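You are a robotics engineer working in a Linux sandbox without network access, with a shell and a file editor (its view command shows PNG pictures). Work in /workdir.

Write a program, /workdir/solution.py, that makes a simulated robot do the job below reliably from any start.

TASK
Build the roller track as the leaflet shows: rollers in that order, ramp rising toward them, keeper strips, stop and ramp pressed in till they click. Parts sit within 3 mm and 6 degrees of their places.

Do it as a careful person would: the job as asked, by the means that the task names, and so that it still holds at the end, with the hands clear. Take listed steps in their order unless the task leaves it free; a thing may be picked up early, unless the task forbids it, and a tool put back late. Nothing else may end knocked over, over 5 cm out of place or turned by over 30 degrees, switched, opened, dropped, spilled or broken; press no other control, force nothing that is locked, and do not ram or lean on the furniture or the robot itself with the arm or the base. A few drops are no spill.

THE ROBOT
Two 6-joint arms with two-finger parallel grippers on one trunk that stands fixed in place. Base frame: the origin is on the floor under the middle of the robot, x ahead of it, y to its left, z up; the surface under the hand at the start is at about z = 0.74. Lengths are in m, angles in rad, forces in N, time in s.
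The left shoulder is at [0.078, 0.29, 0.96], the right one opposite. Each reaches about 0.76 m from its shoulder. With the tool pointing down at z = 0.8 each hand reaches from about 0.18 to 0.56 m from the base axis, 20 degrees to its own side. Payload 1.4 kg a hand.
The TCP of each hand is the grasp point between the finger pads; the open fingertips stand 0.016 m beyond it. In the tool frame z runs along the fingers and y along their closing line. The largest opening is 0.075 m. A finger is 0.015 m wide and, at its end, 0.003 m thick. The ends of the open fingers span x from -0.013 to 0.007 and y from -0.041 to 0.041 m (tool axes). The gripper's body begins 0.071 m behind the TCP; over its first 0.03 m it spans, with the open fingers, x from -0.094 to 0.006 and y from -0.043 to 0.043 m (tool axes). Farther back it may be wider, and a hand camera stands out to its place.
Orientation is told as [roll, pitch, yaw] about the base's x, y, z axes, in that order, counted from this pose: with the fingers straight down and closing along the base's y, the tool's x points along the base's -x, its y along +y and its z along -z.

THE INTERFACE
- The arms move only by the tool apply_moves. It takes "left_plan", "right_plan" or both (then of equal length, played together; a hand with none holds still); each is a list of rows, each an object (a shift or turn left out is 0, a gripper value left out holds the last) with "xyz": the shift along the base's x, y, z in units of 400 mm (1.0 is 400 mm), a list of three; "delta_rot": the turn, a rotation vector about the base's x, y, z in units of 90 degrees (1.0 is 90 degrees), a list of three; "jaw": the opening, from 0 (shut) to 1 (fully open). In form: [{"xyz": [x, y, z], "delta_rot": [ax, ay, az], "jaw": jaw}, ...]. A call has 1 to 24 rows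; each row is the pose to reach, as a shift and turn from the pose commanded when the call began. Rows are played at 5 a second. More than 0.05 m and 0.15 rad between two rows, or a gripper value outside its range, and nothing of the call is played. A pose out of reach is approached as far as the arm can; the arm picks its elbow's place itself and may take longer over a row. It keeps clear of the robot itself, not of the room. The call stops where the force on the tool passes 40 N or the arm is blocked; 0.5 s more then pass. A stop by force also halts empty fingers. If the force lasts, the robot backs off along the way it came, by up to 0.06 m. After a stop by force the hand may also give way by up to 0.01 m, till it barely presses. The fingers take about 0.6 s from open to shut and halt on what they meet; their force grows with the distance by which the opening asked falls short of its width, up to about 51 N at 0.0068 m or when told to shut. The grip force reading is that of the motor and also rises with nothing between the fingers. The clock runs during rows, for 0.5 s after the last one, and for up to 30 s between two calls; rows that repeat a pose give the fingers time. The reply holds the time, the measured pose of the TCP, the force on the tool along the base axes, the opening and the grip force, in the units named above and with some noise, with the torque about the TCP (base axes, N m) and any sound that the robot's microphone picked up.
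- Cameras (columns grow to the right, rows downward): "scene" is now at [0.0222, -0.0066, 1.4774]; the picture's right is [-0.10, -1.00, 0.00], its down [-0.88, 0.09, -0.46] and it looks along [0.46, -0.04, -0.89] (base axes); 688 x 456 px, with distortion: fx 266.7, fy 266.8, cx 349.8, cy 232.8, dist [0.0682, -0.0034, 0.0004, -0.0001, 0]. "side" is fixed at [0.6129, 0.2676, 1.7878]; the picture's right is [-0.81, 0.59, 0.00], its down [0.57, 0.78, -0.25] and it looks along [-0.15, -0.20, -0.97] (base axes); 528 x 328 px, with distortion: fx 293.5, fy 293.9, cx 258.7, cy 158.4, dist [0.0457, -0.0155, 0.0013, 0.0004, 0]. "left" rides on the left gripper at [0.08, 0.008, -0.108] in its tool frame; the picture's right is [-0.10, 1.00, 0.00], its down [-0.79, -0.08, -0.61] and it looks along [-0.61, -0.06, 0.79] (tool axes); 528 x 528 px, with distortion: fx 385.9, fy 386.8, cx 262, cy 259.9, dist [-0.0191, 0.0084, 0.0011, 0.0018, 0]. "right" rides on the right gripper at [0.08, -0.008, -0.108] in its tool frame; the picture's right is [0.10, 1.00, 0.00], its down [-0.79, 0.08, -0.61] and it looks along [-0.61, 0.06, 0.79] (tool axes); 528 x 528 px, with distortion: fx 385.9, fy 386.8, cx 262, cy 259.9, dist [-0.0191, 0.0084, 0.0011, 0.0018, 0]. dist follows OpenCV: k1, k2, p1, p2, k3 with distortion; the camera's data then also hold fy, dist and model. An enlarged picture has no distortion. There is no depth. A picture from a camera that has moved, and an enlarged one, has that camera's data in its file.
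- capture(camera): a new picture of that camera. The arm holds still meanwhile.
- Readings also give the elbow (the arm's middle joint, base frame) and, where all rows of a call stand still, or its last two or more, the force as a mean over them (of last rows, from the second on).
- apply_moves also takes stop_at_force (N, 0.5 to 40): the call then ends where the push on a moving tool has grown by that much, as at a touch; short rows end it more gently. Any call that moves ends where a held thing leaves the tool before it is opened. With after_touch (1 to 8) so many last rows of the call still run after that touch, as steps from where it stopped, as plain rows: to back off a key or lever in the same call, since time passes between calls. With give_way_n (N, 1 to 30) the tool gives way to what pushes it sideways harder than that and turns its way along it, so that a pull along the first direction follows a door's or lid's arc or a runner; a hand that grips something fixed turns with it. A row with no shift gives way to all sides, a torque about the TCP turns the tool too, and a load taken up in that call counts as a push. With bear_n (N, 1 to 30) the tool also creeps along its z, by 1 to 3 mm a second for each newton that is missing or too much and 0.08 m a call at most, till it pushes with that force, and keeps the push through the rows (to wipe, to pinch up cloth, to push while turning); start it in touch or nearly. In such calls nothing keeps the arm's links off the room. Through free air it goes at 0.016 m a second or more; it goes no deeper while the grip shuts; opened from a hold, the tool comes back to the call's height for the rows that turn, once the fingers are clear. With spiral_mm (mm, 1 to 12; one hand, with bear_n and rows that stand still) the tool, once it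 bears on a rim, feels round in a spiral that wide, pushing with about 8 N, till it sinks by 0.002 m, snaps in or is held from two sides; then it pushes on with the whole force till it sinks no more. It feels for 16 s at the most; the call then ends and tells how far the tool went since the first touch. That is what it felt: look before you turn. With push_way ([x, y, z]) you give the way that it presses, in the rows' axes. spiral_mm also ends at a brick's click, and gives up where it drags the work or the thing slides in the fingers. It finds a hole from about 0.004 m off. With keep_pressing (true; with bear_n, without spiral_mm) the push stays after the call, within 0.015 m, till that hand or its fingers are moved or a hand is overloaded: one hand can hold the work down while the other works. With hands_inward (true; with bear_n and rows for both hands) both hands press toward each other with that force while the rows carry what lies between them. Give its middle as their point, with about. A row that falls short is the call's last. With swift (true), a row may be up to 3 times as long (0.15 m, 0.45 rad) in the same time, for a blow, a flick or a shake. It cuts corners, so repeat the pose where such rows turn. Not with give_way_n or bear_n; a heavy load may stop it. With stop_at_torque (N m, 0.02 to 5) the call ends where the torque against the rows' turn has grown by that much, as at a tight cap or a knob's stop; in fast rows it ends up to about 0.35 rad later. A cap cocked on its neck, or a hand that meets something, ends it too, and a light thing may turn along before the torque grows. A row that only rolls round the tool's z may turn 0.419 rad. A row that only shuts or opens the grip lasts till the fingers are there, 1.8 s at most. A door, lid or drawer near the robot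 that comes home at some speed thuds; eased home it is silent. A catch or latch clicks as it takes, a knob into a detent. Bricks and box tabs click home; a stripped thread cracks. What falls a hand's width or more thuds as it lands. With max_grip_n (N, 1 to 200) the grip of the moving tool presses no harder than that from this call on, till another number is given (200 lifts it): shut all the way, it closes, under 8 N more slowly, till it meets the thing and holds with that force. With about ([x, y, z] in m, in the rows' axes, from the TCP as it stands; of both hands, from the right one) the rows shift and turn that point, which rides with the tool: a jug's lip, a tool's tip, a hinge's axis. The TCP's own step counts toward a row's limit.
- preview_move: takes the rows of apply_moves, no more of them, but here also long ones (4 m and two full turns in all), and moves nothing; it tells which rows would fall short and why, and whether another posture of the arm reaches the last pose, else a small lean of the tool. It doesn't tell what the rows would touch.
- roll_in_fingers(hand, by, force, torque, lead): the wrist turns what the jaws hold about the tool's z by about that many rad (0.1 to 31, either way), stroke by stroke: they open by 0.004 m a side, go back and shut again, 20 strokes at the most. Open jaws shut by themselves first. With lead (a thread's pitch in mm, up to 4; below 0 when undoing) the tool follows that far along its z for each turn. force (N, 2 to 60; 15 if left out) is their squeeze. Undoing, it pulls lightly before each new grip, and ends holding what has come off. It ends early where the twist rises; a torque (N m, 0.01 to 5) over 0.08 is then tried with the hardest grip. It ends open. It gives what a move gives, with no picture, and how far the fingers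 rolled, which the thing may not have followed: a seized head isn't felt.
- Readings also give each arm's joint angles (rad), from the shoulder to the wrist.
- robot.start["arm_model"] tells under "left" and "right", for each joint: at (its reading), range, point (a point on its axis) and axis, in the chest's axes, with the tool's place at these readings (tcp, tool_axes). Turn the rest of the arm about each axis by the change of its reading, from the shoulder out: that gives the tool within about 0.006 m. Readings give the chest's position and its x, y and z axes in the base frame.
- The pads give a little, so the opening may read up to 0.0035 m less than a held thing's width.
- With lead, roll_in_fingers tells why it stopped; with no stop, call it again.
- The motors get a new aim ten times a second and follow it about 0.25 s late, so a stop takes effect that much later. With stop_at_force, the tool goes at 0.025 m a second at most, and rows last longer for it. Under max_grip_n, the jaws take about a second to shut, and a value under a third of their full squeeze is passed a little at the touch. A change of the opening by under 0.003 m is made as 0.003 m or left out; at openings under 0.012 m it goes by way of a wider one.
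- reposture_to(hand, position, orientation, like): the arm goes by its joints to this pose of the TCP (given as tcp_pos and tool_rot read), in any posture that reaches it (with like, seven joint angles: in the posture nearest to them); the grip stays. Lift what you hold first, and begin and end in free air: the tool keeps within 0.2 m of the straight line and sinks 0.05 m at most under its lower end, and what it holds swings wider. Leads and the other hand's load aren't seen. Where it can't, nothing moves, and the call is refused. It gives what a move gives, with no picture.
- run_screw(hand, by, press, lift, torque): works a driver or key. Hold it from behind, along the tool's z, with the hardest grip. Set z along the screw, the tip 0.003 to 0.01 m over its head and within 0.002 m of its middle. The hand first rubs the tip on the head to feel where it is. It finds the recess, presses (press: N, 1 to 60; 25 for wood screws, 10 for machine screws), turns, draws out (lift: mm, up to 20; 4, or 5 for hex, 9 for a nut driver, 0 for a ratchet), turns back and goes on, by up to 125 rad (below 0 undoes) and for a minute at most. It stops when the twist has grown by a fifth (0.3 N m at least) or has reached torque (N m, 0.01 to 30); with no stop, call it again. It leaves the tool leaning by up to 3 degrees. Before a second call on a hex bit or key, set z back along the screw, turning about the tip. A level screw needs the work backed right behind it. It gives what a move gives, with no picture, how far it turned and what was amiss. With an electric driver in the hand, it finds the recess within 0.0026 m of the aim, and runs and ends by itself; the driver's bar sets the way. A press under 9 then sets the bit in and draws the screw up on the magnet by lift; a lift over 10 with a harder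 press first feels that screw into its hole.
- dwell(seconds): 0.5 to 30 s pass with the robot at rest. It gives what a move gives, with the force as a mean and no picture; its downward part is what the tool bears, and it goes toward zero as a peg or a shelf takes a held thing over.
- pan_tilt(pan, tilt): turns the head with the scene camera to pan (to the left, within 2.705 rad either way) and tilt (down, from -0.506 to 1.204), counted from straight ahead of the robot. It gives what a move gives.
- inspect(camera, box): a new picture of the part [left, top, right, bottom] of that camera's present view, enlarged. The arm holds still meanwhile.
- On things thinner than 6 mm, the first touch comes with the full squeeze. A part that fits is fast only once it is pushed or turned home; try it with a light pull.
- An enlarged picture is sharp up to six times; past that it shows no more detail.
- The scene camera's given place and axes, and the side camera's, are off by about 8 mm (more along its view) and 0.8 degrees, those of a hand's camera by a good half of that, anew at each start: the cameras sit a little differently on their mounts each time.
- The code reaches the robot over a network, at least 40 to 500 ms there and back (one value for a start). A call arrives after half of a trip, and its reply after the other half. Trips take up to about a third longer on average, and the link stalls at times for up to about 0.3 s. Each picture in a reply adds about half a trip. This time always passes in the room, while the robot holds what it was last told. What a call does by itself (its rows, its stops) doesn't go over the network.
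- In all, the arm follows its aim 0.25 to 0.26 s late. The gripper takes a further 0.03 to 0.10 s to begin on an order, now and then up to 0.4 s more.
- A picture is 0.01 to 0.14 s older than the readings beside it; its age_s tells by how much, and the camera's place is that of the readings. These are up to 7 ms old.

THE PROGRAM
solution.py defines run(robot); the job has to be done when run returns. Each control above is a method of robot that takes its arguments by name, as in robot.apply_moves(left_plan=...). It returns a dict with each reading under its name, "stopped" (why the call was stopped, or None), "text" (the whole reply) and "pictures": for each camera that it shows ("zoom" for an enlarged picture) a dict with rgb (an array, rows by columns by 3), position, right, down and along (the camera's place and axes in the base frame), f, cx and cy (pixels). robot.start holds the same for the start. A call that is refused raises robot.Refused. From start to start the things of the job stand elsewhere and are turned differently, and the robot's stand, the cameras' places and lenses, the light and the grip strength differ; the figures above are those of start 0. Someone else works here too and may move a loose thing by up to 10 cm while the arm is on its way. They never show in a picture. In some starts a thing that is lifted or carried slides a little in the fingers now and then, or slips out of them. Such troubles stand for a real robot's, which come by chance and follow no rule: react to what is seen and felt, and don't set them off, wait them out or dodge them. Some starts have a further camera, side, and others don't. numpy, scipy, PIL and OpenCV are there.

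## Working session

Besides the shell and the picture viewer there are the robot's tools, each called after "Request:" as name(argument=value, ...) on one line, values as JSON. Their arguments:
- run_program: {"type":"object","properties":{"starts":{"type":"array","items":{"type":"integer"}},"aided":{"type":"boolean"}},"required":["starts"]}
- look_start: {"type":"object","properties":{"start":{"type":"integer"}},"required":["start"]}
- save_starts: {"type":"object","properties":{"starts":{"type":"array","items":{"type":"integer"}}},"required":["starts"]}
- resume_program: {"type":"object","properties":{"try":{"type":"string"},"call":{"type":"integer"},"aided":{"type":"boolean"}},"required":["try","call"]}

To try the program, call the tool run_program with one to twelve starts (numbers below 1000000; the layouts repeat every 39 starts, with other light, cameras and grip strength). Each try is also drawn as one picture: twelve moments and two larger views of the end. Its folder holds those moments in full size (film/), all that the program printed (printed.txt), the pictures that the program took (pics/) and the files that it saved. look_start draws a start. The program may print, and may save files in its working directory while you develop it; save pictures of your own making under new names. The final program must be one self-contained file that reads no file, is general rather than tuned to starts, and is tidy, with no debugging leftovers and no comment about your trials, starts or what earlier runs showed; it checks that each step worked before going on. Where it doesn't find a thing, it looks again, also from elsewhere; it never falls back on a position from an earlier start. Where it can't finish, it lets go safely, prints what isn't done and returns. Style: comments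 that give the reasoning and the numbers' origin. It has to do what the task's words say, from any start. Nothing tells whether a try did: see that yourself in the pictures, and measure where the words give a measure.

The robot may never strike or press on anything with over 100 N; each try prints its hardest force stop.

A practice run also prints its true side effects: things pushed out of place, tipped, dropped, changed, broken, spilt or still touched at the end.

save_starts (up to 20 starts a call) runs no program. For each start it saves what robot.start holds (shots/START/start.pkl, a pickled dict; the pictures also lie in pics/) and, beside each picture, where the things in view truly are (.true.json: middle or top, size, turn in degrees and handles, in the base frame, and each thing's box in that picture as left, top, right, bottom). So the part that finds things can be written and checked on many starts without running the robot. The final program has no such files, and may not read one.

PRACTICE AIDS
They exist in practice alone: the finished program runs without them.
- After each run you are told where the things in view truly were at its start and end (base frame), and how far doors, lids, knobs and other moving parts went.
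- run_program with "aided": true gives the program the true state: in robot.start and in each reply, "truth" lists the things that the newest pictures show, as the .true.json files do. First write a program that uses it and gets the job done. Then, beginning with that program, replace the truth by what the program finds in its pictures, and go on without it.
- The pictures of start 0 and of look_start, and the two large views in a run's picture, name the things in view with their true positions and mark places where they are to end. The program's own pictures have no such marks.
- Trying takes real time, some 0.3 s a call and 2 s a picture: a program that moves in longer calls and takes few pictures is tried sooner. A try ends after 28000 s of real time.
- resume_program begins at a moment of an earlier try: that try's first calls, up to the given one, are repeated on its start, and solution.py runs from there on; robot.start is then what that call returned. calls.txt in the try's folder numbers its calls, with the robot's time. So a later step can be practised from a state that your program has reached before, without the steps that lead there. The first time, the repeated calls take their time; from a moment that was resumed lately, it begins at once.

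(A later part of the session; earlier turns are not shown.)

```bash
cd /workdir; cat src/70_bench.py src/50_terrain.py
```

```text
# ---------------------------------------------------------------- the bench as the robot knows it

# In the order of the search: strips may lie on other things, and the dark ramp is what is left over.
PARTS = sorted((kind for kind, _ in PLACES), key=lambda kind: kind is not KEEPER)


def tool_turn(yaw, out=0.0, lean=0.0):
    """Tool orientation by its yaw, its tilt away from the camera's side and its lean, in degrees."""
    return rot_z(yaw * DEG) @ rot_y(-out * DEG) @ rot_x(lean * DEG) @ DOWN


def without_fingers(pic, tool):
    """Blanks the wedge of a hand's picture that the shut fingers hide, and the gripper's body below it."""
    corners = np.array([(10, 0, 35), (10, 32, -50), (10, -32, -50)]) * MM
    wedge = np.round(pic.pixels(apply(tool, corners))).astype(np.int32)
    pic.rgb = cv2.fillConvexPoly(pic.rgb.copy(), wedge, (0, 0, 0))
    pic.rgb[wedge[1:, 1].min():] = 0
    return pic


class Bench:
    def __init__(self, robot):
        self.link = Link(robot)
        self.arms = [Arm(self.link, hand) for hand in HANDS]
        self.tall, self.inland = np.zeros(GRID, np.float32), np.c_[VIEW_X, VIEW_Y]
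        self.fixtures, self.parts = [], []
        self.eye = self.area = self.mat = None  # the scene camera's pose; the free mat in its view and on the grid

    @property
    def things(self):
        """All that lies on the bench."""
        return self.fixtures + [p for p in self.parts if all(p is not arm.held for arm in self.arms)]

    @property
    def channel(self):
        return self.fixtures[0]

    @property
    def seated(self):
        return [p for p in self.parts if p.seat is not None]

    @property
    def assembly(self):
        """The channel's shape with the parts that sit in it; they hide most of its own edges."""
        return compound([Thing(TRACK, np.eye(4))] + [Thing(p.kind, p.seat) for p in self.seated])

    def sitting(self, seat):
        return next((p for p in self.seated if apart(p.seat, seat)[0] < 0.01), None)

    def astray(self, part):
        """Whether a part has fallen on the channel."""
        P = np.abs(apply(inv(self.channel.T) @ part.T, part.kind.skin))
        cradled = part.kind.round and any(map(part.lies_at, cradles([self.channel])))
        return part.seat is None and not cradled and ((P[:, 0] < 0.24) & (P[:, 1] < 0.022)).any()

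    def missing(self, parts):
        kinds = list(PARTS)
        for part in parts:
            kinds.remove(part.kind)
        return kinds

    def move_channel(self, T):
        self.channel.T = T
        for part in self.seated:
            part.T = T @ part.seat

    def other(self, arm):
        return self.arms[1 - self.arms.index(arm)]

    def terrain(self, *without):
        return Terrain(self.tall, self.inland, [t for t in self.things if t not in without])

    def terrain_with(self, arm):
        """The terrain for the other hand, when this one holds a part in the middle."""
        hand = Thing(TRACK, arm.T)
        hand.shape = make_gripper(arm.gap)
        return Terrain(self.tall, self.inland, self.things + [hand, arm.held])

    def resting_places(self, part, terrain):
        """Where a part can be set down on its way: a roller in a free notch, others on free mat."""
        others = [t for t in self.things if t is not part]
        if part.kind.round:
            return [T @ twin for T in cradles([self.channel]) for twin in SPINS
                    if all(norm(t.middle - T[:3, 3]) > 0.03 for t in others if t.kind.round)]
        if part.kind is KEEPER:
            return []
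        free = (terrain.maps[..., 0] < TABLE) & self.mat
        room = cv2.distanceTransform(free.astype(np.uint8), cv2.DIST_L2, 3)
        rows, cols = np.indices(GRID)
        places = []
        for x, y in ((0.33, 0.45), (0.33, 0.2), (0.3, 0), (0.33, -0.2), (0.33, -0.45)):
            r, c = cell(np.array([x, y]))
            merit = np.minimum(room, 70) - 0.25 * np.hypot(rows - r, cols - c)
            r, c = np.unravel_index(merit.argmax(), GRID)
            if room[r, c] > 40:
                places += [pose(rot_z(yaw), [VIEW_X[1] - r * MM, VIEW_Y[1] - c * MM, TABLE]) @ rest
                           for yaw in np.arange(0, 360, 45) * DEG for rest in part.kind.rests[:2]]
        return places

    def park(self, arm):
        """Out of the scene camera's view and of the other arm's way; with a load, over the mat's corner."""
        side = SIDE[arm.hand]
        goal = pose(tool_turn(45 * side), [0.2, 0.52 * side, 1.0])
        if arm.held:
            goal = pose(tool_turn(45 * side, 25), [*np.clip([0.3, 0.55 * side], *self.inland), 0.95])
        if apart(arm.T, goal)[0] > 0.03:
            arm.travel(goal, self.terrain(), 0.03)
        if arm.adrift and not arm.held:
            with suppress(Trouble):  # the next approach finds the aim too, only less well
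                arm.regain_aim()

    def overview(self):
        """The bench from above: the scene camera's whole view, and seven enlarged parts of it."""
        for arm in self.arms:
            self.park(arm)
        whole = self.link.picture("scene")
        pictures = [whole]
        half = 0.31 * whole.f[0] * np.array([1, whole.size[1] / whole.size[0]])
        for x, y in [(0.29, y) for y in (0.47, 0.16, -0.16, -0.47)] + [(0.63, y) for y in (0.38, 0, -0.38)]:
            u = np.clip(whole.pixels(np.array([x, y, TABLE])), half + 1, whole.size - half - 1)
            pictures.append(self.link.enlarged("scene", np.r_[u - half, u + half]))
        return top_view(pictures)

    def survey(self):
        """The first look. The head stays as it is afterward, so that all overviews agree."""
        for tilt in (1.0, 0.88, 1.12):
            self.link.call("pan_tilt", pan=0.0, tilt=tilt)
            view = self.overview()
            self.area, cards = bench_area(view)
            self.fixtures = find_fixtures(view, self.area)
            note("survey", np.round([t.score for t in self.fixtures], 2))
            if len(self.fixtures) == 5:
                break
        if not self.fixtures or self.channel.kind is not TRACK:
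            raise Trouble("the channel isn't to be seen")
        self.eye, self.mat = view.at, on_grid(view, self.area) > 0
        self.inland = inland_of(self.mat)
        self.parts = find_parts(view, self.area, PARTS, self.fixtures)
        note(" parts", [(p.kind.name[:3], round(float(p.score), 2)) for p in self.parts])
        keep("view", view, items=[(t.kind.name, t.T) for t in self.things])
        self.tall = tall_things(view, self.area, cards, self.things)

    def has_left(self, part, view):
        """Whether a seated part is seen to be gone. It may be hidden, and under a strip a roller can't get out."""
        if any(p.fast and (p is part or p.kind is KEEPER and abs(p.seat[0, 3] - part.seat[0, 3]) < 0.1)
               for p in self.seated):
            return False
        hiders = hiders_in(view, [p for p in self.parts if p in self.things and p.seat is None], 15 * MM)
        in_view = painted(view, part.kind, inv(view.at) @ part.T, hiders)[1] > 0.6
        return in_view and find_as_before(view, part, self.things) < 0.15

    def review(self, search=True):
        """Finds channel and parts anew, and checks the seated ones. Tells whether the channel had moved."""
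        view = self.overview()
        view.at = self.eye
        cards = bench_area(view)[1]
        T = find_channel_again(view, self.area, self.assembly, self.channel.T, self.fixtures[1:])
        if T is None:
            raise Trouble("the channel isn't to be seen")
        shifted = apart(T, self.channel.T)[0] > 0.003 or apart(T, self.channel.T)[1] > 0.8 * DEG
        if shifted:
            self.move_channel(T)
        sure = self.seated + [arm.held for arm in self.arms if arm.held]
        loose = [p for p in self.parts if p not in sure]
        self.parts = sure + find_parts(view, self.area, self.missing(sure), self.fixtures + self.seated, loose)
        gone = [part for part in self.seated if self.has_left(part, view)]
        self.parts = [part for part in self.parts if part not in gone]
        self.parts += find_parts(view, self.area, [part.kind for part in gone], self.things)
        note(" review", [(p.kind.name[:3] + "*" * (p.seat is not None) + "+" * (p not in loose + sure), round(float(p.score), 2)) for p in self.parts])
        keep("view", view, items=[(t.kind.name, t.T) for t in self.things])
        self.tall = tall_things(view, self.area, cards, self.things)
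        if search and self.missing(self.parts):
            self.search()
            self.tall = tall_things(view, self.area, cards, self.things)
        return shifted

    def search(self):
        """Looks for the missing parts from near by, with the hands' cameras."""
        for arm in self.arms:
            for (x, out), y in product(((0.24, 0), (0.4, 12), (0.58, 24)), (0.45, 0.15)):
                T = view_pose(arm, tool_turn(0, out), np.array([x, y * SIDE[arm.hand], TABLE]), 0.36, (262, 110))
                if arm.held or not self.missing(self.parts) or arm.leeway(T) < 0.08:
                    continue
                arm.travel(T, self.terrain(), 0.03, jaw=0.0)
                view = top_view([without_fingers(arm.look(), arm.T)])
                area = self.area & cv2.erode(view.rgb.any(2).astype(np.uint8), disc(9))
                found = find_parts(view, area, self.missing(self.parts), self.things)
                note(" search", arm.hand, x, y, [(p.kind.name[:3], round(float(p.score), 2)) for p in found])
                keep("search", view, items=[(t.kind.name, t.T) for t in found])
                self.parts += [p for p in found if p.score > 0.35]
            self.park(arm)

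    def sight_poses(self, arm, terrain):
        """Views of the fixtures, with the wrist in all the ways that the work will need. Where one is out of
        reach, the nearest other point of a fixture takes its place."""
        side, hand = SIDE[arm.hand], hand_points(FULL_GAP)[::3]
        ends = [apply(self.channel.T, [x, 0, 0.02]) for x in (-0.15, 0.15)]
        end, middle = max(ends, key=lambda p: p[1] * side), self.channel.middle
        rack, holder = [max((t.middle for t in self.fixtures if t.kind is kind), key=lambda p: p[1] * side, default=end)
                        for kind in (ROLLER_RACK, STRIP_HOLDER)]
        points = [apply(t.T, t.kind.middle + k * t.shape.hull.max(0) * X)
                  for t in self.fixtures for k in (0, -0.4, 0.4, -0.8, 0.8)]
        for wanted, yaw, out, lean, distance in (
                (end, -20, 0, 0, 0.36), (end, 0, 20, 0, 0.27), (end, 40, 0, -15, 0.28), (rack, 80, 0, 0, 0.27),
                (rack, 0, -10, 15, 0.28), (end, -50, -15, 0, 0.29), (end, -90, 0, 0, 0.25), (holder, -90, 0, 25, 0.26),
                (middle, -80, 25, 10, 0.26), (middle, -40, 10, -20, 0.27), (middle, -10, 30, 0, 0.25),
                (end, 0, -10, 0, 0.25)):
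            for point in [wanted] + sorted(points, key=lambda p: norm(p - wanted)):
                T = view_pose(arm, tool_turn(yaw * side, out, lean * side), point, distance)
                T = moved(T, UP * max(0.0, terrain.shortfall(apply(T, hand)) + 0.055))
                if arm.leeway(T) > 0.1:
                    yield T
                    break

    def calibrate(self):
        """Tells whether both hands saw enough."""
        calibration = Calibration(self.arms, self.fixtures)
        terrain, seen = self.terrain(), []
        for arm in self.arms:
            for gap in (0.02, FULL_GAP):
                arm.fingers(gap)
                calibration.see_fingers(arm)
            seen.append(0)
            for T in self.sight_poses(arm, terrain):
                with suppress(Trouble):  # one view less does no harm
                    arm.travel(T, terrain, 0.055)
                    arm.settle(T, tries=1)
                    seen[-1] += calibration.see_fixtures(arm, self.parts) > 0
            self.park(arm)
        return min(seen) >= 6


# ---------------------------------------------------------------- room to move

GRID = (round(np.ptp(VIEW_X) / MM), round(np.ptp(VIEW_Y) / MM))  # rows and columns, 1 mm each
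MARGINS = np.array([0, 1, 2, 3, 5, 8]) * MM
TALL = 0.3  # the cards' and the folding rule's height


def cell(P):
    """Row and column of the height maps for points of the base frame."""
    return tuple(np.clip(((limits[1] - P[..., k]) / MM + 0.5).astype(np.int32), 0, GRID[k] - 1)
                 for k, limits in enumerate((VIEW_X, VIEW_Y)))


def raise_to(heights, shape, T):
    """Raises a height map to the top of a shape."""
    for V, E in zip(shape.corners, shape.planes):
        V, N = apply(T, V), E[:, :3] @ T[:3, :3].T
        d = E[:, 3] - N @ T[:3, 3]
        rows, cols = cell(V)
        r0, c0 = rows.min(), cols.min()
        patch = heights[r0:rows.max() + 1, c0:cols.max() + 1]
        corners = np.c_[cols - c0, rows - r0].astype(np.int32)
        r, c = np.nonzero(cv2.fillConvexPoly(np.zeros(patch.shape, np.uint8), cv2.convexHull(corners), 1))
        xy = np.c_[VIEW_X[1] - (r + r0) * MM, VIEW_Y[1] - (c + c0) * MM]
        roof = N[:, 2] > 0.2
        top = np.min(-(xy @ N[roof, :2].T + d[roof]) / N[roof, 2], axis=1, initial=V[:, 2].max())
        patch[r, c] = np.maximum(patch[r, c], top)
    return heights


def on_grid(view, image):
    """An image that goes with a view from above, laid on the grid of the height maps."""
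    u = np.array([[0, 0], [800, 0], [0, 800], [800, 800]], np.float32)
    cells = (np.array([VIEW_Y[1], VIEW_X[1]]) - view.ground(u, TABLE)[:, 1::-1]) / MM
    warp = cv2.getPerspectiveTransform(u, cells.astype(np.float32))
    return cv2.warpPerspective(image.astype(np.float32), warp, GRID[::-1], flags=cv2.INTER_NEAREST)


def tall_things(view, area, cards, things):
    """Height map of the cards, which lean back, and of whatever else stands on the far half of the mat."""
    paper = np.zeros_like(area)
    for card in cards:
        cv2.fillConvexPoly(paper, card, 1)
    other = cv2.morphologyEx((area & ~view.paint("mat") & ~cover(view, things, 8)).astype(np.uint8),
                             cv2.MORPH_OPEN, disc(7))
    other[round((VIEW_X[1] - 0.45) / MM):] = 0
    heights = np.maximum(other * TALL, np.minimum(4 * MM * cv2.distanceTransform(paper, cv2.DIST_L2, 3), TALL))
    heights = on_grid(view, heights)
    return np.where(heights > 0, heights + TABLE, 0).astype(np.float32)


def inland_of(mat):
    """The least and the greatest x and y at which a part that slips out of the fingers would stay on the mat."""
    rows, cols = [np.flatnonzero(count >= count.max() / 2) for count in (mat.sum(1), mat.sum(0))]
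    return np.array([[VIEW_X[1] - rows[-1] * MM + 0.1, VIEW_Y[1] - cols[-1] * MM + 0.1],
                     [VIEW_X[1], VIEW_Y[1] - cols[0] * MM - 0.1]])


class Terrain:
    """Heights of what is on the mat, grown by each of the MARGINS. A hand that is clear of a
    height map is clear of it on the whole way straight down, too."""

    def __init__(self, tall, inland, things):
        self.inland, heights = inland, tall.copy()
        for t in things:
            raise_to(heights, t.shape, t.T)
        self.maps = np.empty(GRID + MARGINS.shape, np.float32)
        for k, margin in enumerate(MARGINS.tolist()):
            self.maps[..., k] = cv2.dilate(heights, disc(2 * round(margin / MM) + 1)) + 0.6 * margin

    def room(self, P):
        """How many of the MARGINS each point keeps."""
        return (P[..., 2:] > self.maps[cell(P)]).sum(-1)

    def shortfall(self, P):
        """How far points must rise to be clear of the mat and of things, by the widest margin."""
        return float(np.max(np.maximum(self.maps[cell(P) + (-1,)], TABLE) - P[..., 2]))

    def overhang(self, P):
        """How much too near the mat's edge each point is."""
        return np.abs(P[..., :2] - np.clip(P[..., :2], *self.inland)).max(-1)


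def split_gripper():
    """The +y finger, from its pad's plane, and the hand without its fingers."""
    shut = make_gripper(0.0)
    rest, finger = Shape(), Shape()
    for V in shut.corners:
        (finger if V[:, 1].min() >= 0 else rest if V[:, 1].max() > 0 else Shape()).solid(V / MM)
    return finger.done(), rest.done()


ONE_FINGER, PALM = split_gripper()
FINE, ROUGH, BODY_POINTS = ONE_FINGER.skin(0.002), ONE_FINGER.skin(0.006), PALM.skin(0.012)
FINGER_POINTS = np.vstack([FINE[FINE[:, 2] > 0.004], ROUGH[ROUGH[:, 2] <= 0.004]])  # dense near the tip


def finger_points(gap):
    one = FINGER_POINTS + np.multiply.outer(np.asarray(gap) / 2, [0, 1, 0])[..., None, :]
    return np.concatenate([one, one * [1, -1, 1]], -2)


def hand_points(gap):
    return np.vstack([finger_points(gap), BODY_POINTS])
```

```bash
cd /workdir; cat src/80_work.py
```

```text
# ---------------------------------------------------------------- taking, passing and putting parts

def clear_of(terrain, T, points):
    """The tool's pose straight above T in which these points of it are clear of everything."""
    return moved(T, UP * max(0.0, terrain.shortfall(apply(T, points))))


class Handler:
    def __init__(self, bench):
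        self.bench, self.arms = bench, bench.arms
        self.trying = None  # the arm at work, and the pose that it is to take

    def close_on(self, arm, part, grasps, i):
        arm.fingers(0.0)
        note(" gap %.1f of %.1f force %.0f" % (arm.gap * 1e3, grasps.width[i] * 1e3, arm.read("finger_force")))
        # The pads give by up to 3.5 mm.
        if not grasps.width[i] - 0.005 < arm.gap < grasps.span[i] + 0.003:
            raise Trouble(f"the fingers missed the {part.kind.name}")
        # The pads turn and centre the part; in their plane it stays where they found it.
        off = (inv(arm.T) @ part.T @ grasps.at[i])[:3, 3] * [1, 0, 1]
        arm.held, arm.width = part, grasps.width[i]
        arm.grip = arm.meant = shift(*off) @ inv(grasps.held[i])

    def check_hold(self, arm):
        sight = Sight(self.bench, arm)
        if arm.gap < arm.width - 0.005 or not sight.held():
            raise Trouble(f"the {arm.held.kind.name} slipped")
        return sight

    def find(self, sight, part):
        """Sets a lying part's pose right. Something may be in a low camera's way, so it also looks from higher up."""
        if not sight.loose(part):
            sight.arm.settle(moved(sight.tool, 0.055 * UP), tries=1)
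            if not Sight(self.bench, sight.arm).loose(part):
                raise Trouble(f"the {part.kind.name} is not where it was")

    def look_over(self, plan, trust):
        """Brings a hand over the part and finds its exact pose; gives that arm and the best grasp.
        With trust, a part that is found in its seat needs neither."""
        bench, part = self.bench, plan.part
        for _ in range(3):
            (_, arm, i), g = plan.first_step(), plan.grasps
            if arm is None and part.lies_at(bench.channel.T @ plan.seat):
                return None, None
            if arm is None:
                raise Trouble(f"no way to take the {part.kind.name}")
            T = part.T @ g.at[i]
            self.trying = arm, T
            note("pick", part.kind.name, arm.hand, "cost %.1f" % _, np.round(part.middle, 3), describe(g, i))
            bench.park(bench.other(arm))
            hover = moved(clear_of(bench.terrain(), T, hand_points(FULL_GAP)), 0.012 * UP)
            # Wide open fingers hide least of the part, but near the robot's body there is no room for them.
            gap = FULL_GAP if arm.leeway(hover) > 0.1 else min(g.span[i] + SPARE, FULL_GAP)
            arm.travel(moved(hover, RUN_UP * UP), bench.terrain(), jaw=gap)
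            arm.settle(hover, tries=1)
            sight = Sight(bench, arm)
            if trust and norm(apply(bench.channel.T @ plan.seat, part.kind.middle) - part.middle) < 0.02:
                if sight.channel(plan.seat) is not None and sight.sits(part, plan.seat):
                    return None, None
            self.find(sight, part)
            far, turn = apart(T, part.T @ g.at[i])
            if far < 0.007 and turn < 8 * DEG:
                return arm, i
        raise Trouble(f"the pictures of the {part.kind.name} disagree")

    def pick(self, arm, part, g, i):
        # Where there is room the fingers open wider, since one that comes down on a part's edge tips it.
        T, rest = part.T @ g.at[i], self.bench.terrain(part)
        gaps = np.minimum(g.span[i] + SPARE + np.arange(0, 0.013, 0.004), FULL_GAP)
        rooms = np.minimum(rest.room(apply(T, finger_points(gaps))).min(1), 4)  # four MARGINS are 3 mm
        leeways = np.minimum(arm.leeway(np.array([T] * len(gaps)), gaps), 0.06)
        gap = gaps[np.logical_and.accumulate((rooms >= rooms[0]) & (leeways >= leeways[0]))].max()
        if g is GRASPS[ROLLER]:  # the fingertips must shut over the walls on which it rests
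            T = moved(T, np.clip(rest.shortfall(apply(T, finger_points(g.width[i]))) - MM, 0, 0.003) * UP)
        start = clear_of(self.bench.terrain(), T, hand_points(gap))
        arm.fingers(gap)
        # A lying strip's edges are 4 and 5 mm high; only a touch gets the fingertips surely that low.
        lower = 0.008 * (part.kind is KEEPER and abs(part.T[2, 2]) < 0.5)
        aim = moved(T, -lower * UP)
        for _ in range(3):
            arm.settle(start)
            arm.glide(start, aim)
            if lower or (arm.T - T)[2, 3] > (-0.0015 if part.kind.round else -0.0022):
                break
            note(" deep", np.round((arm.T - T)[:3, 3] * 1e3, 1))
            aim = moved(aim, 0.8 * (T - arm.T)[:3, 3])  # a joint that turns back on the way may overshoot
        note(" down", np.round((arm.T - T)[:3, 3] * 1e3, 1), arm.read("ft_force"), "open %.0f" % (gap * 1e3))
        if (arm.T - T)[2, 3] > max(0.0055, lower):
            raise Trouble(f"the fingers met something beside the {part.kind.name}")
        self.close_on(arm, part, g, i)
        arm.nudge(0.05 * UP, 6)
        self.check_hold(arm)

    def drag(self, plan):
        """Pulls a part that no hand can take, with the shut fingertips pressed on it."""
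        bench, part, (arm, T, pull, end) = self.bench, plan.part, plan.way
        self.trying = arm, T
        note("drag", part.kind.name, arm.hand, np.round(T[:3, 3], 3), np.round(T[:3, 2], 2), np.round(pull, 3))
        bench.park(bench.other(arm))
        above = moved(clear_of(bench.terrain(), T, hand_points(0)), 0.005 * UP)
        arm.travel(moved(above, RUN_UP * UP), bench.terrain(), jaw=0.0)
        arm.settle(above, tries=2)
        was = part.T
        self.find(Sight(bench, arm), part)
        T = moved(T, apply(part.T @ inv(was), T[:3, 3]) - T[:3, 3])
        pressed = moved(T, -0.014 * UP)  # that presses with about 4 N
        arm.glide(above, pressed)
        # The hand trails its aim by 7 to 20 mm, so the aim goes on until the readings show the whole pull.
        start, aim, more = arm.T, pressed, norm(pull) + 0.007
        for _ in range(3):
            aim, before = moved(aim, more * unit(pull)), aim
            arm.glide(before, aim, 0.004)
            more = min(norm(pull) + 0.002 - (arm.T - start)[:3, 3] @ unit(pull), 0.012)
            note("   pulled", np.round((arm.T - start)[:3, 3] * 1e3), arm.read("ft_force"))
            if more < 0.004:
                break
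        arm.glide(aim, moved(T, pull + 0.04 * UP))
        part.T, part.trail = end, part.trail + [was]
        bench.review()

    def hand_over(self, giver, T, grasps, i):
        bench, part, taker = self.bench, giver.held, self.bench.other(giver)
        note("to", taker.hand, describe(grasps, i))
        bench.park(taker)
        self.trying = giver, T @ inv(giver.grip)
        giver.travel(T @ inv(giver.grip), bench.terrain())
        giver.settle(T @ inv(giver.grip), tries=1)
        self.check_hold(giver)
        at, gap = part.T @ grasps.at[i], min(grasps.width[i] + 3 * SPARE, FULL_GAP)
        back = -at[:3, 2]
        self.trying = taker, at
        taker.retreat = back, gap
        taker.travel(moved(at, STAND_OFF * back), bench.terrain_with(giver), jaw=gap)
        taker.settle(moved(at, 0.04 * back), back=back, tries=1)
        self.check_hold(giver)
        if not Sight(bench, taker).offered(part):
            raise Trouble(f"the {part.kind.name} doesn't show to the other hand")
        at = part.T @ grasps.at[i]
        start = moved(at, 0.022 * back)
        taker.settle(start, back=back)
        taker.glide(start, at)
        note(" in", np.round((taker.T - at)[:3, 3] * 1e3, 1))
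        self.close_on(taker, part, grasps, i)
        taker.retreat, giver.retreat = None, (-giver.T[:3, 2], min(giver.width + 2 * SPARE, FULL_GAP))
        self.withdraw(giver)
        self.check_hold(taker)
        return taker

    def withdraw(self, arm):
        """Takes a hand away from the other one. If the robot finds them too near, it cuts the calls short
        until a row leads far enough out."""
        (back, gap), arm.held, arm.retreat = arm.retreat, None, None
        arm.fingers(gap, may_stop=True)
        arm.nudge(0.038 * back, 1 if arm.adrift else 3, may_stop=True)
        arm.nudge(0.062 * back, 2, may_stop=True)
        self.bench.park(arm)

    def line_up(self, arm, goal, seat):
        """Holds the part just above its goal and gives that goal as a picture shows it, with the part."""
        for _ in range(3):
            T = goal @ inv(arm.grip)
            self.trying = arm, T
            points = np.vstack([hand_points(arm.gap), apply(arm.grip, arm.held.kind.skin)])
            above = clear_of(self.bench.terrain(), T, points)
            if apart(arm.T, above)[0] > 0.05:
                arm.travel(moved(above, RUN_UP * UP), self.bench.terrain())
            arm.settle(above, tries=2)
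            sight = self.check_hold(arm)
            if seat is not None:
                goal = sight.channel(seat)
                if goal is None:
                    raise Trouble("the channel is not where it was")
            far, turn = apart(T, goal @ inv(arm.grip))
            if far < 0.003 and turn < 2 * DEG:
                break
        return goal, (above - T)[2, 3]

    def let_go(self, arm, spare=SPARE):
        part = arm.held
        part.T = arm.T @ arm.grip
        arm.fingers(arm.width + spare)
        arm.held = None
        arm.nudge(0.04 * UP, 6)

    def sink(self, arm, T, rim, deep, lift, rubs=()):
        """Lowers the part toward T in short stages, and tells whether it got deep enough. The fits leave 0.4 mm
        a side, and the hand lands that far off by chance; so a part that comes down on a rim is rubbed round on it."""
        level, rubs = rim - 0.006, list(rubs)
        arm.approach(moved(T, level * UP), run=lift + 0.012 - level)
        if norm((arm.T - T)[:2, 3]) > 0.0025:  # the approach went astray
            rubs, level = [], -1.0
        while True:
            high = (arm.T - T)[2, 3]
            note("   sink %.0f" % (level * 1e3), np.round((arm.T - T)[:3, 3] * 1e3, 1), arm.read("ft_force"))
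            if high < 0.0025 or -0.01 < level <= 0 and high < deep:
                return True
            # Friction alone leaves the hand up to 4 mm short of its aim.
            if high - level < 0.007 and level > -0.005:
                level, was = max(level - 0.007, -0.005), level
                arm.glide(moved(T, was * UP), moved(T, level * UP), 0.004)
            elif rubs:
                level, radius = max(high - 0.007, -0.005), rubs.pop(0)
                turns = np.linspace(0, 1, 19)
                arm.trace([moved(T, rot_z(3 * np.pi * t) @ [radius * min(1, 6 * t, 6 - 6 * t), 0, level])
                           for t in turns])
                note("   rub %.1f" % (radius * 1e3))
            else:
                arm.learn(moved(T, high * UP))
                arm.glide(moved(T, (high - 0.007) * UP), moved(T, lift * UP))
                return False

    def slot_in(self, arm, channel, seat, skew, roll):
        """A strip fits between its groove's end blocks more closely than a picture can place it. So it goes in
        slanting, inner end first: down along the wall's outside, then on against the middle block, then level.
        At first its upper end is swung out by `skew` degrees, so that it is the lower one that finds the wall.
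        Its web is swung inward under its head by `roll` degrees.
        Gives 0 if it went in, 1 if it landed outside of the groove, and -1 if on the wall."""
        along, out = np.sign(seat[:2, 3])

        def at(back, beside, high, lean=2, *turns):
            # High up, each degree that the hand leans out would cost 4 mm of its reach.
            rolled = pose(rot_x(-out * (roll if high < 30 else min(roll, 0)) * DEG), HEAD) @ shift(*-HEAD)
            strip = channel @ slanted(seat, back, beside, high, lean, *turns) @ rolled @ pose(seat[:3, :3])
            return strip @ inv(arm.grip)

        def off_by(T):
            return (arm.T - T)[:3, 3] @ channel[:3, :3] * [along, out, 1] / MM

        top, leaning, low = [at(*off, 5, skew) for off in WAY_IN]
        arm.settle(top, 0.002, apply(arm.grip, arm.held.shape.hull), tries=3, onward=leaning)
        arm.glide(top, leaning)
        note("   wall", np.round(off_by(leaning), 1), arm.read("ft_force"))
        if off_by(leaning)[2] > 5 or norm(off_by(leaning)) > 15:
            note("   low", np.round(off_by(low), 1), arm.read("ft_force"))
            arm.glide(arm.T, top)
            return -1
        arm.glide(leaning, low, 0.003)
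        note("   low", np.round(off_by(low), 1), arm.read("ft_force"))
        if off_by(low)[2] > 6 or abs(off_by(low)[1]) > 7:  # on the lip, or outside of it
            arm.glide(arm.T, top)
            return 1
        for back in range(5, -16, -4):
            low, was = at(back, -1, 11), low
            arm.glide(was, low, 0.002)
            note("   slide", back, np.round(off_by(low), 1), arm.read("ft_force"))
            # The block shows as a lag, which friction alone can bring to 7 mm for a moment.
            if off_by(low)[0] > (4.5 if back < 0 else 9):
                break
        else:  # no block, so no groove
            arm.glide(arm.T, top)
            return 1
        end = back + off_by(low)[0]
        down = at(end - 3, -1, -1, 0, 0)
        arm.glide(low, down, 0.003)
        note("   level", np.round(off_by(down), 1), arm.read("ft_force"))
        if off_by(down)[2] > 9:  # it rides on the lip, which is 11 mm high
            arm.glide(arm.T, top)
            return 1
        arm.glide(down, at(end, 0, 2, 0, 0))
        return 0

    def insert(self, arm, seat):
        part, fit = arm.held, FITS[arm.held.shape]
        aim, roll = moved(seat, fit.drop * UP), 0
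        # The camera tells least how a long part points and rolls, and how far off a small one is. So these are varied.
        for skew, nearer in ((1, 0), (1.6, 1.7), (0.3, -1.7), (1, 3.2), (2.2, -3.2), (-1, 0)):
            goal, lift = self.line_up(arm, self.bench.channel.T @ aim, aim)
            if part.kind is KEEPER:
                missed = self.slot_in(arm, goal @ inv(aim), seat, skew, roll)
                roll = np.clip(roll + 4 * missed, -12, 12)
            else:
                T = goal @ inv(arm.grip)
                T = moved(T, nearer * MM * unit(np.cross(UP, T[:3, 1])))
                missed = not self.sink(arm, T, fit.rim - fit.drop, fit.deep - fit.drop, lift, (0.0015, 0.003))
            if not missed:
                break
        else:
            raise Trouble(f"the {part.kind.name} doesn't go in")
        note("inserted", skew, nearer)
        self.let_go(arm, SPARE * 0.6)
        part.T = self.bench.channel.T @ (shift(*seat[:3, 3]) if part.kind.round else seat)
        arm.fingers(max(arm.gap, 0.04))
        sight = Sight(self.bench, arm)
        sight.channel(seat)
        if not sight.sits(part, seat):
            sight.loose(part)
            raise Trouble(f"the {part.kind.name} is not in its seat")

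    def set_down(self, arm, goal):
        _, lift = self.line_up(arm, moved(goal, 0.012 * UP), None)
        self.sink(arm, goal @ inv(arm.grip), 0.006, 0.0, lift + 0.012)
        self.let_go(arm)

    def put_away(self, arm):
        """Sets what the hand holds on the mat, however it is held."""
        terrain = self.bench.terrain()
        points = np.vstack([hand_points(arm.gap)[::4], apply(arm.grip, arm.held.kind.skin[::5])])
        # The hand tilts as far as it must to lay a roller or a strip nearly flat.
        length = arm.grip[:3, :3] @ (Y * arm.held.kind.round + X * (arm.held.kind is KEEPER))
        out = min((0, 20, -20, 40, -40), key=lambda out: max(abs(tool_turn(0, out)[2] @ length), 0.2))
        turns = [tool_turn(yaw, out) for yaw in range(0, 360, 45)]
        tools = np.array([pose(R, (x, y, TABLE - (points @ R[2]).min()))
                          for R in turns for x in np.arange(0.24, 0.58, 0.03) for y in np.arange(-0.6, 0.6, 0.03)])
        P = carried(tools, points)
        blocked = (terrain.room(P) < len(MARGINS)) | ~self.bench.mat[cell(P)] & (P[..., 2] < TABLE + 0.04)
        costs = reach_costs(arm, tools, arm.gap + SPARE) + blocked.sum(1) + 10 * np.abs(tools[:, 0, 3] - 0.35)
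        middles = tools @ np.append(apply(arm.grip, arm.held.kind.middle), 1)
        costs += 30 * terrain.overhang(middles) + np.abs(tools[:, 1, 3])
        T = tools[costs.argmin()]
        note("put away", arm.held.kind.name, np.round(T[:3, 3], 3), "%.1f" % costs.min())
        arm.travel(moved(T, 0.04 * UP), terrain)
        arm.approach(moved(T, 0.015 * UP))
        arm.glide(moved(T, 0.015 * UP), T, 0.004, may_stop=True)
        self.let_go(arm)

    def press(self, part, along, limit):
        """Presses on a part, `along` off its middle, with the shut fingertips till it snaps or the force
        reads the limit. Tells whether it snapped, and how far above its seat the first touch came."""
        bench, terrain, top = self.bench, self.bench.terrain(part), np.array([along, 0, FITS[part.shape].top])
        spot = apply(part.T, top)
        tools = [fingertips_on(arm, spot, (0, 8, 16, 24, -12, -24)) for arm in self.arms]
        costs = np.array([goal_costs(arm, terrain, T, np.zeros(len(T))) for arm, T in zip(self.arms, tools)])
        k, i = np.unravel_index(costs.argmin(), costs.shape)
        arm, T = self.trying = self.arms[k], tools[k][i]
        note("press", part.kind.name, arm.hand, "%.1f" % costs.min(), np.round(T[:3, 2], 2))
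        bench.park(bench.other(arm))
        arm.travel(moved(T, (0.016 + RUN_UP) * UP), bench.terrain(), jaw=0.0)
        arm.settle(moved(T, 0.016 * UP), tries=1)
        seat = Sight(bench, arm).channel(part.seat)
        if seat is None:
            raise Trouble("the channel is not where it was")
        T = moved(T, apply(seat, top) - spot)
        above = moved(T, 0.016 * UP)
        arm.settle(above)
        snaps = bench.link.snaps
        arm.glide(above, moved(T, -0.007 * UP), 0.004)
        q, touch = arm.q, arm.T
        high = (touch - T)[2, 3]
        note("   touch", np.round((touch - T)[:3, 3] * 1e3, 1), arm.read("ft_force"))
        # The strips lie near the channel's edge, so the push leans 6 degrees toward its middle, lest it tip.
        way = bench.channel.T[:3, :3] @ unit([0, -0.1 * np.sign(part.seat[1, 3]), -1])
        push, force = 4.0, 0.0
        while -0.005 < high < 0.008 and bench.link.snaps == snaps and force < limit and push < 50 and not arm.adrift:
            push, was = push + np.clip((limit + 1 - force) / 2, 1.5, 7), push
            arm.bear(q, np.outer(np.linspace(was, push, 3)[1:], way))
            force = norm(arm.read("ft_force"))
            note("   press %.0f" % push, np.round((arm.T - T)[:3, 3] * 1e3, 1), arm.read("ft_force"))
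        # The arm eases off slowly: the channel is light, and a hand that springs back drags it along.
        if not arm.adrift:
            arm.bear(q, np.outer(np.linspace(push, 0, 6)[1:], way))
        arm.glide(touch, moved(above, 0.02 * UP))
        return bench.link.snaps > snaps, high

    def move(self, plan, trust):
        """Takes a part a stage toward its seat, and tells whether it is there."""
        bench, part = self.bench, plan.part
        arm = next((arm for arm in self.arms if arm.held is part), None)
        if arm is None:
            arm, i = self.look_over(plan, trust)
            if arm is None:
                return True
            self.pick(arm, part, plan.grasps, i)
        for _ in range(4):
            what, T, i = plan.next_stop(arm)
            if what is None:
                break
            if what == "air":
                arm = self.hand_over(arm, T, plan.grasps, i)
                continue
            if what == "goal" or part.kind.round:
                self.insert(arm, moved(inv(bench.channel.T) @ T, -FITS[part.shape].drop * UP))
            else:
                self.set_down(arm, T)
            return what == "goal"
        self.put_away(arm)
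        raise Trouble(f"no way on for the {part.kind.name}")

    def get_clear(self):
        """After a trouble: the hands go up and away, and keep only what they still surely hold."""
        if self.trying:
            self.trying[0].shunned.append(self.trying[1])
        for arm in sorted(self.arms, key=lambda arm: arm.retreat is None):
            if arm.held and arm.gap < arm.width - 0.005:
                arm.held = None
            if arm.retreat is not None:
                self.withdraw(arm)
            elif arm.T[2, 3] < TABLE + 0.1:
                if not arm.held:
                    arm.fingers(arm.gap + SPARE, may_stop=True)
                arm.nudge(0.05 * UP, 6, may_stop=True)
```

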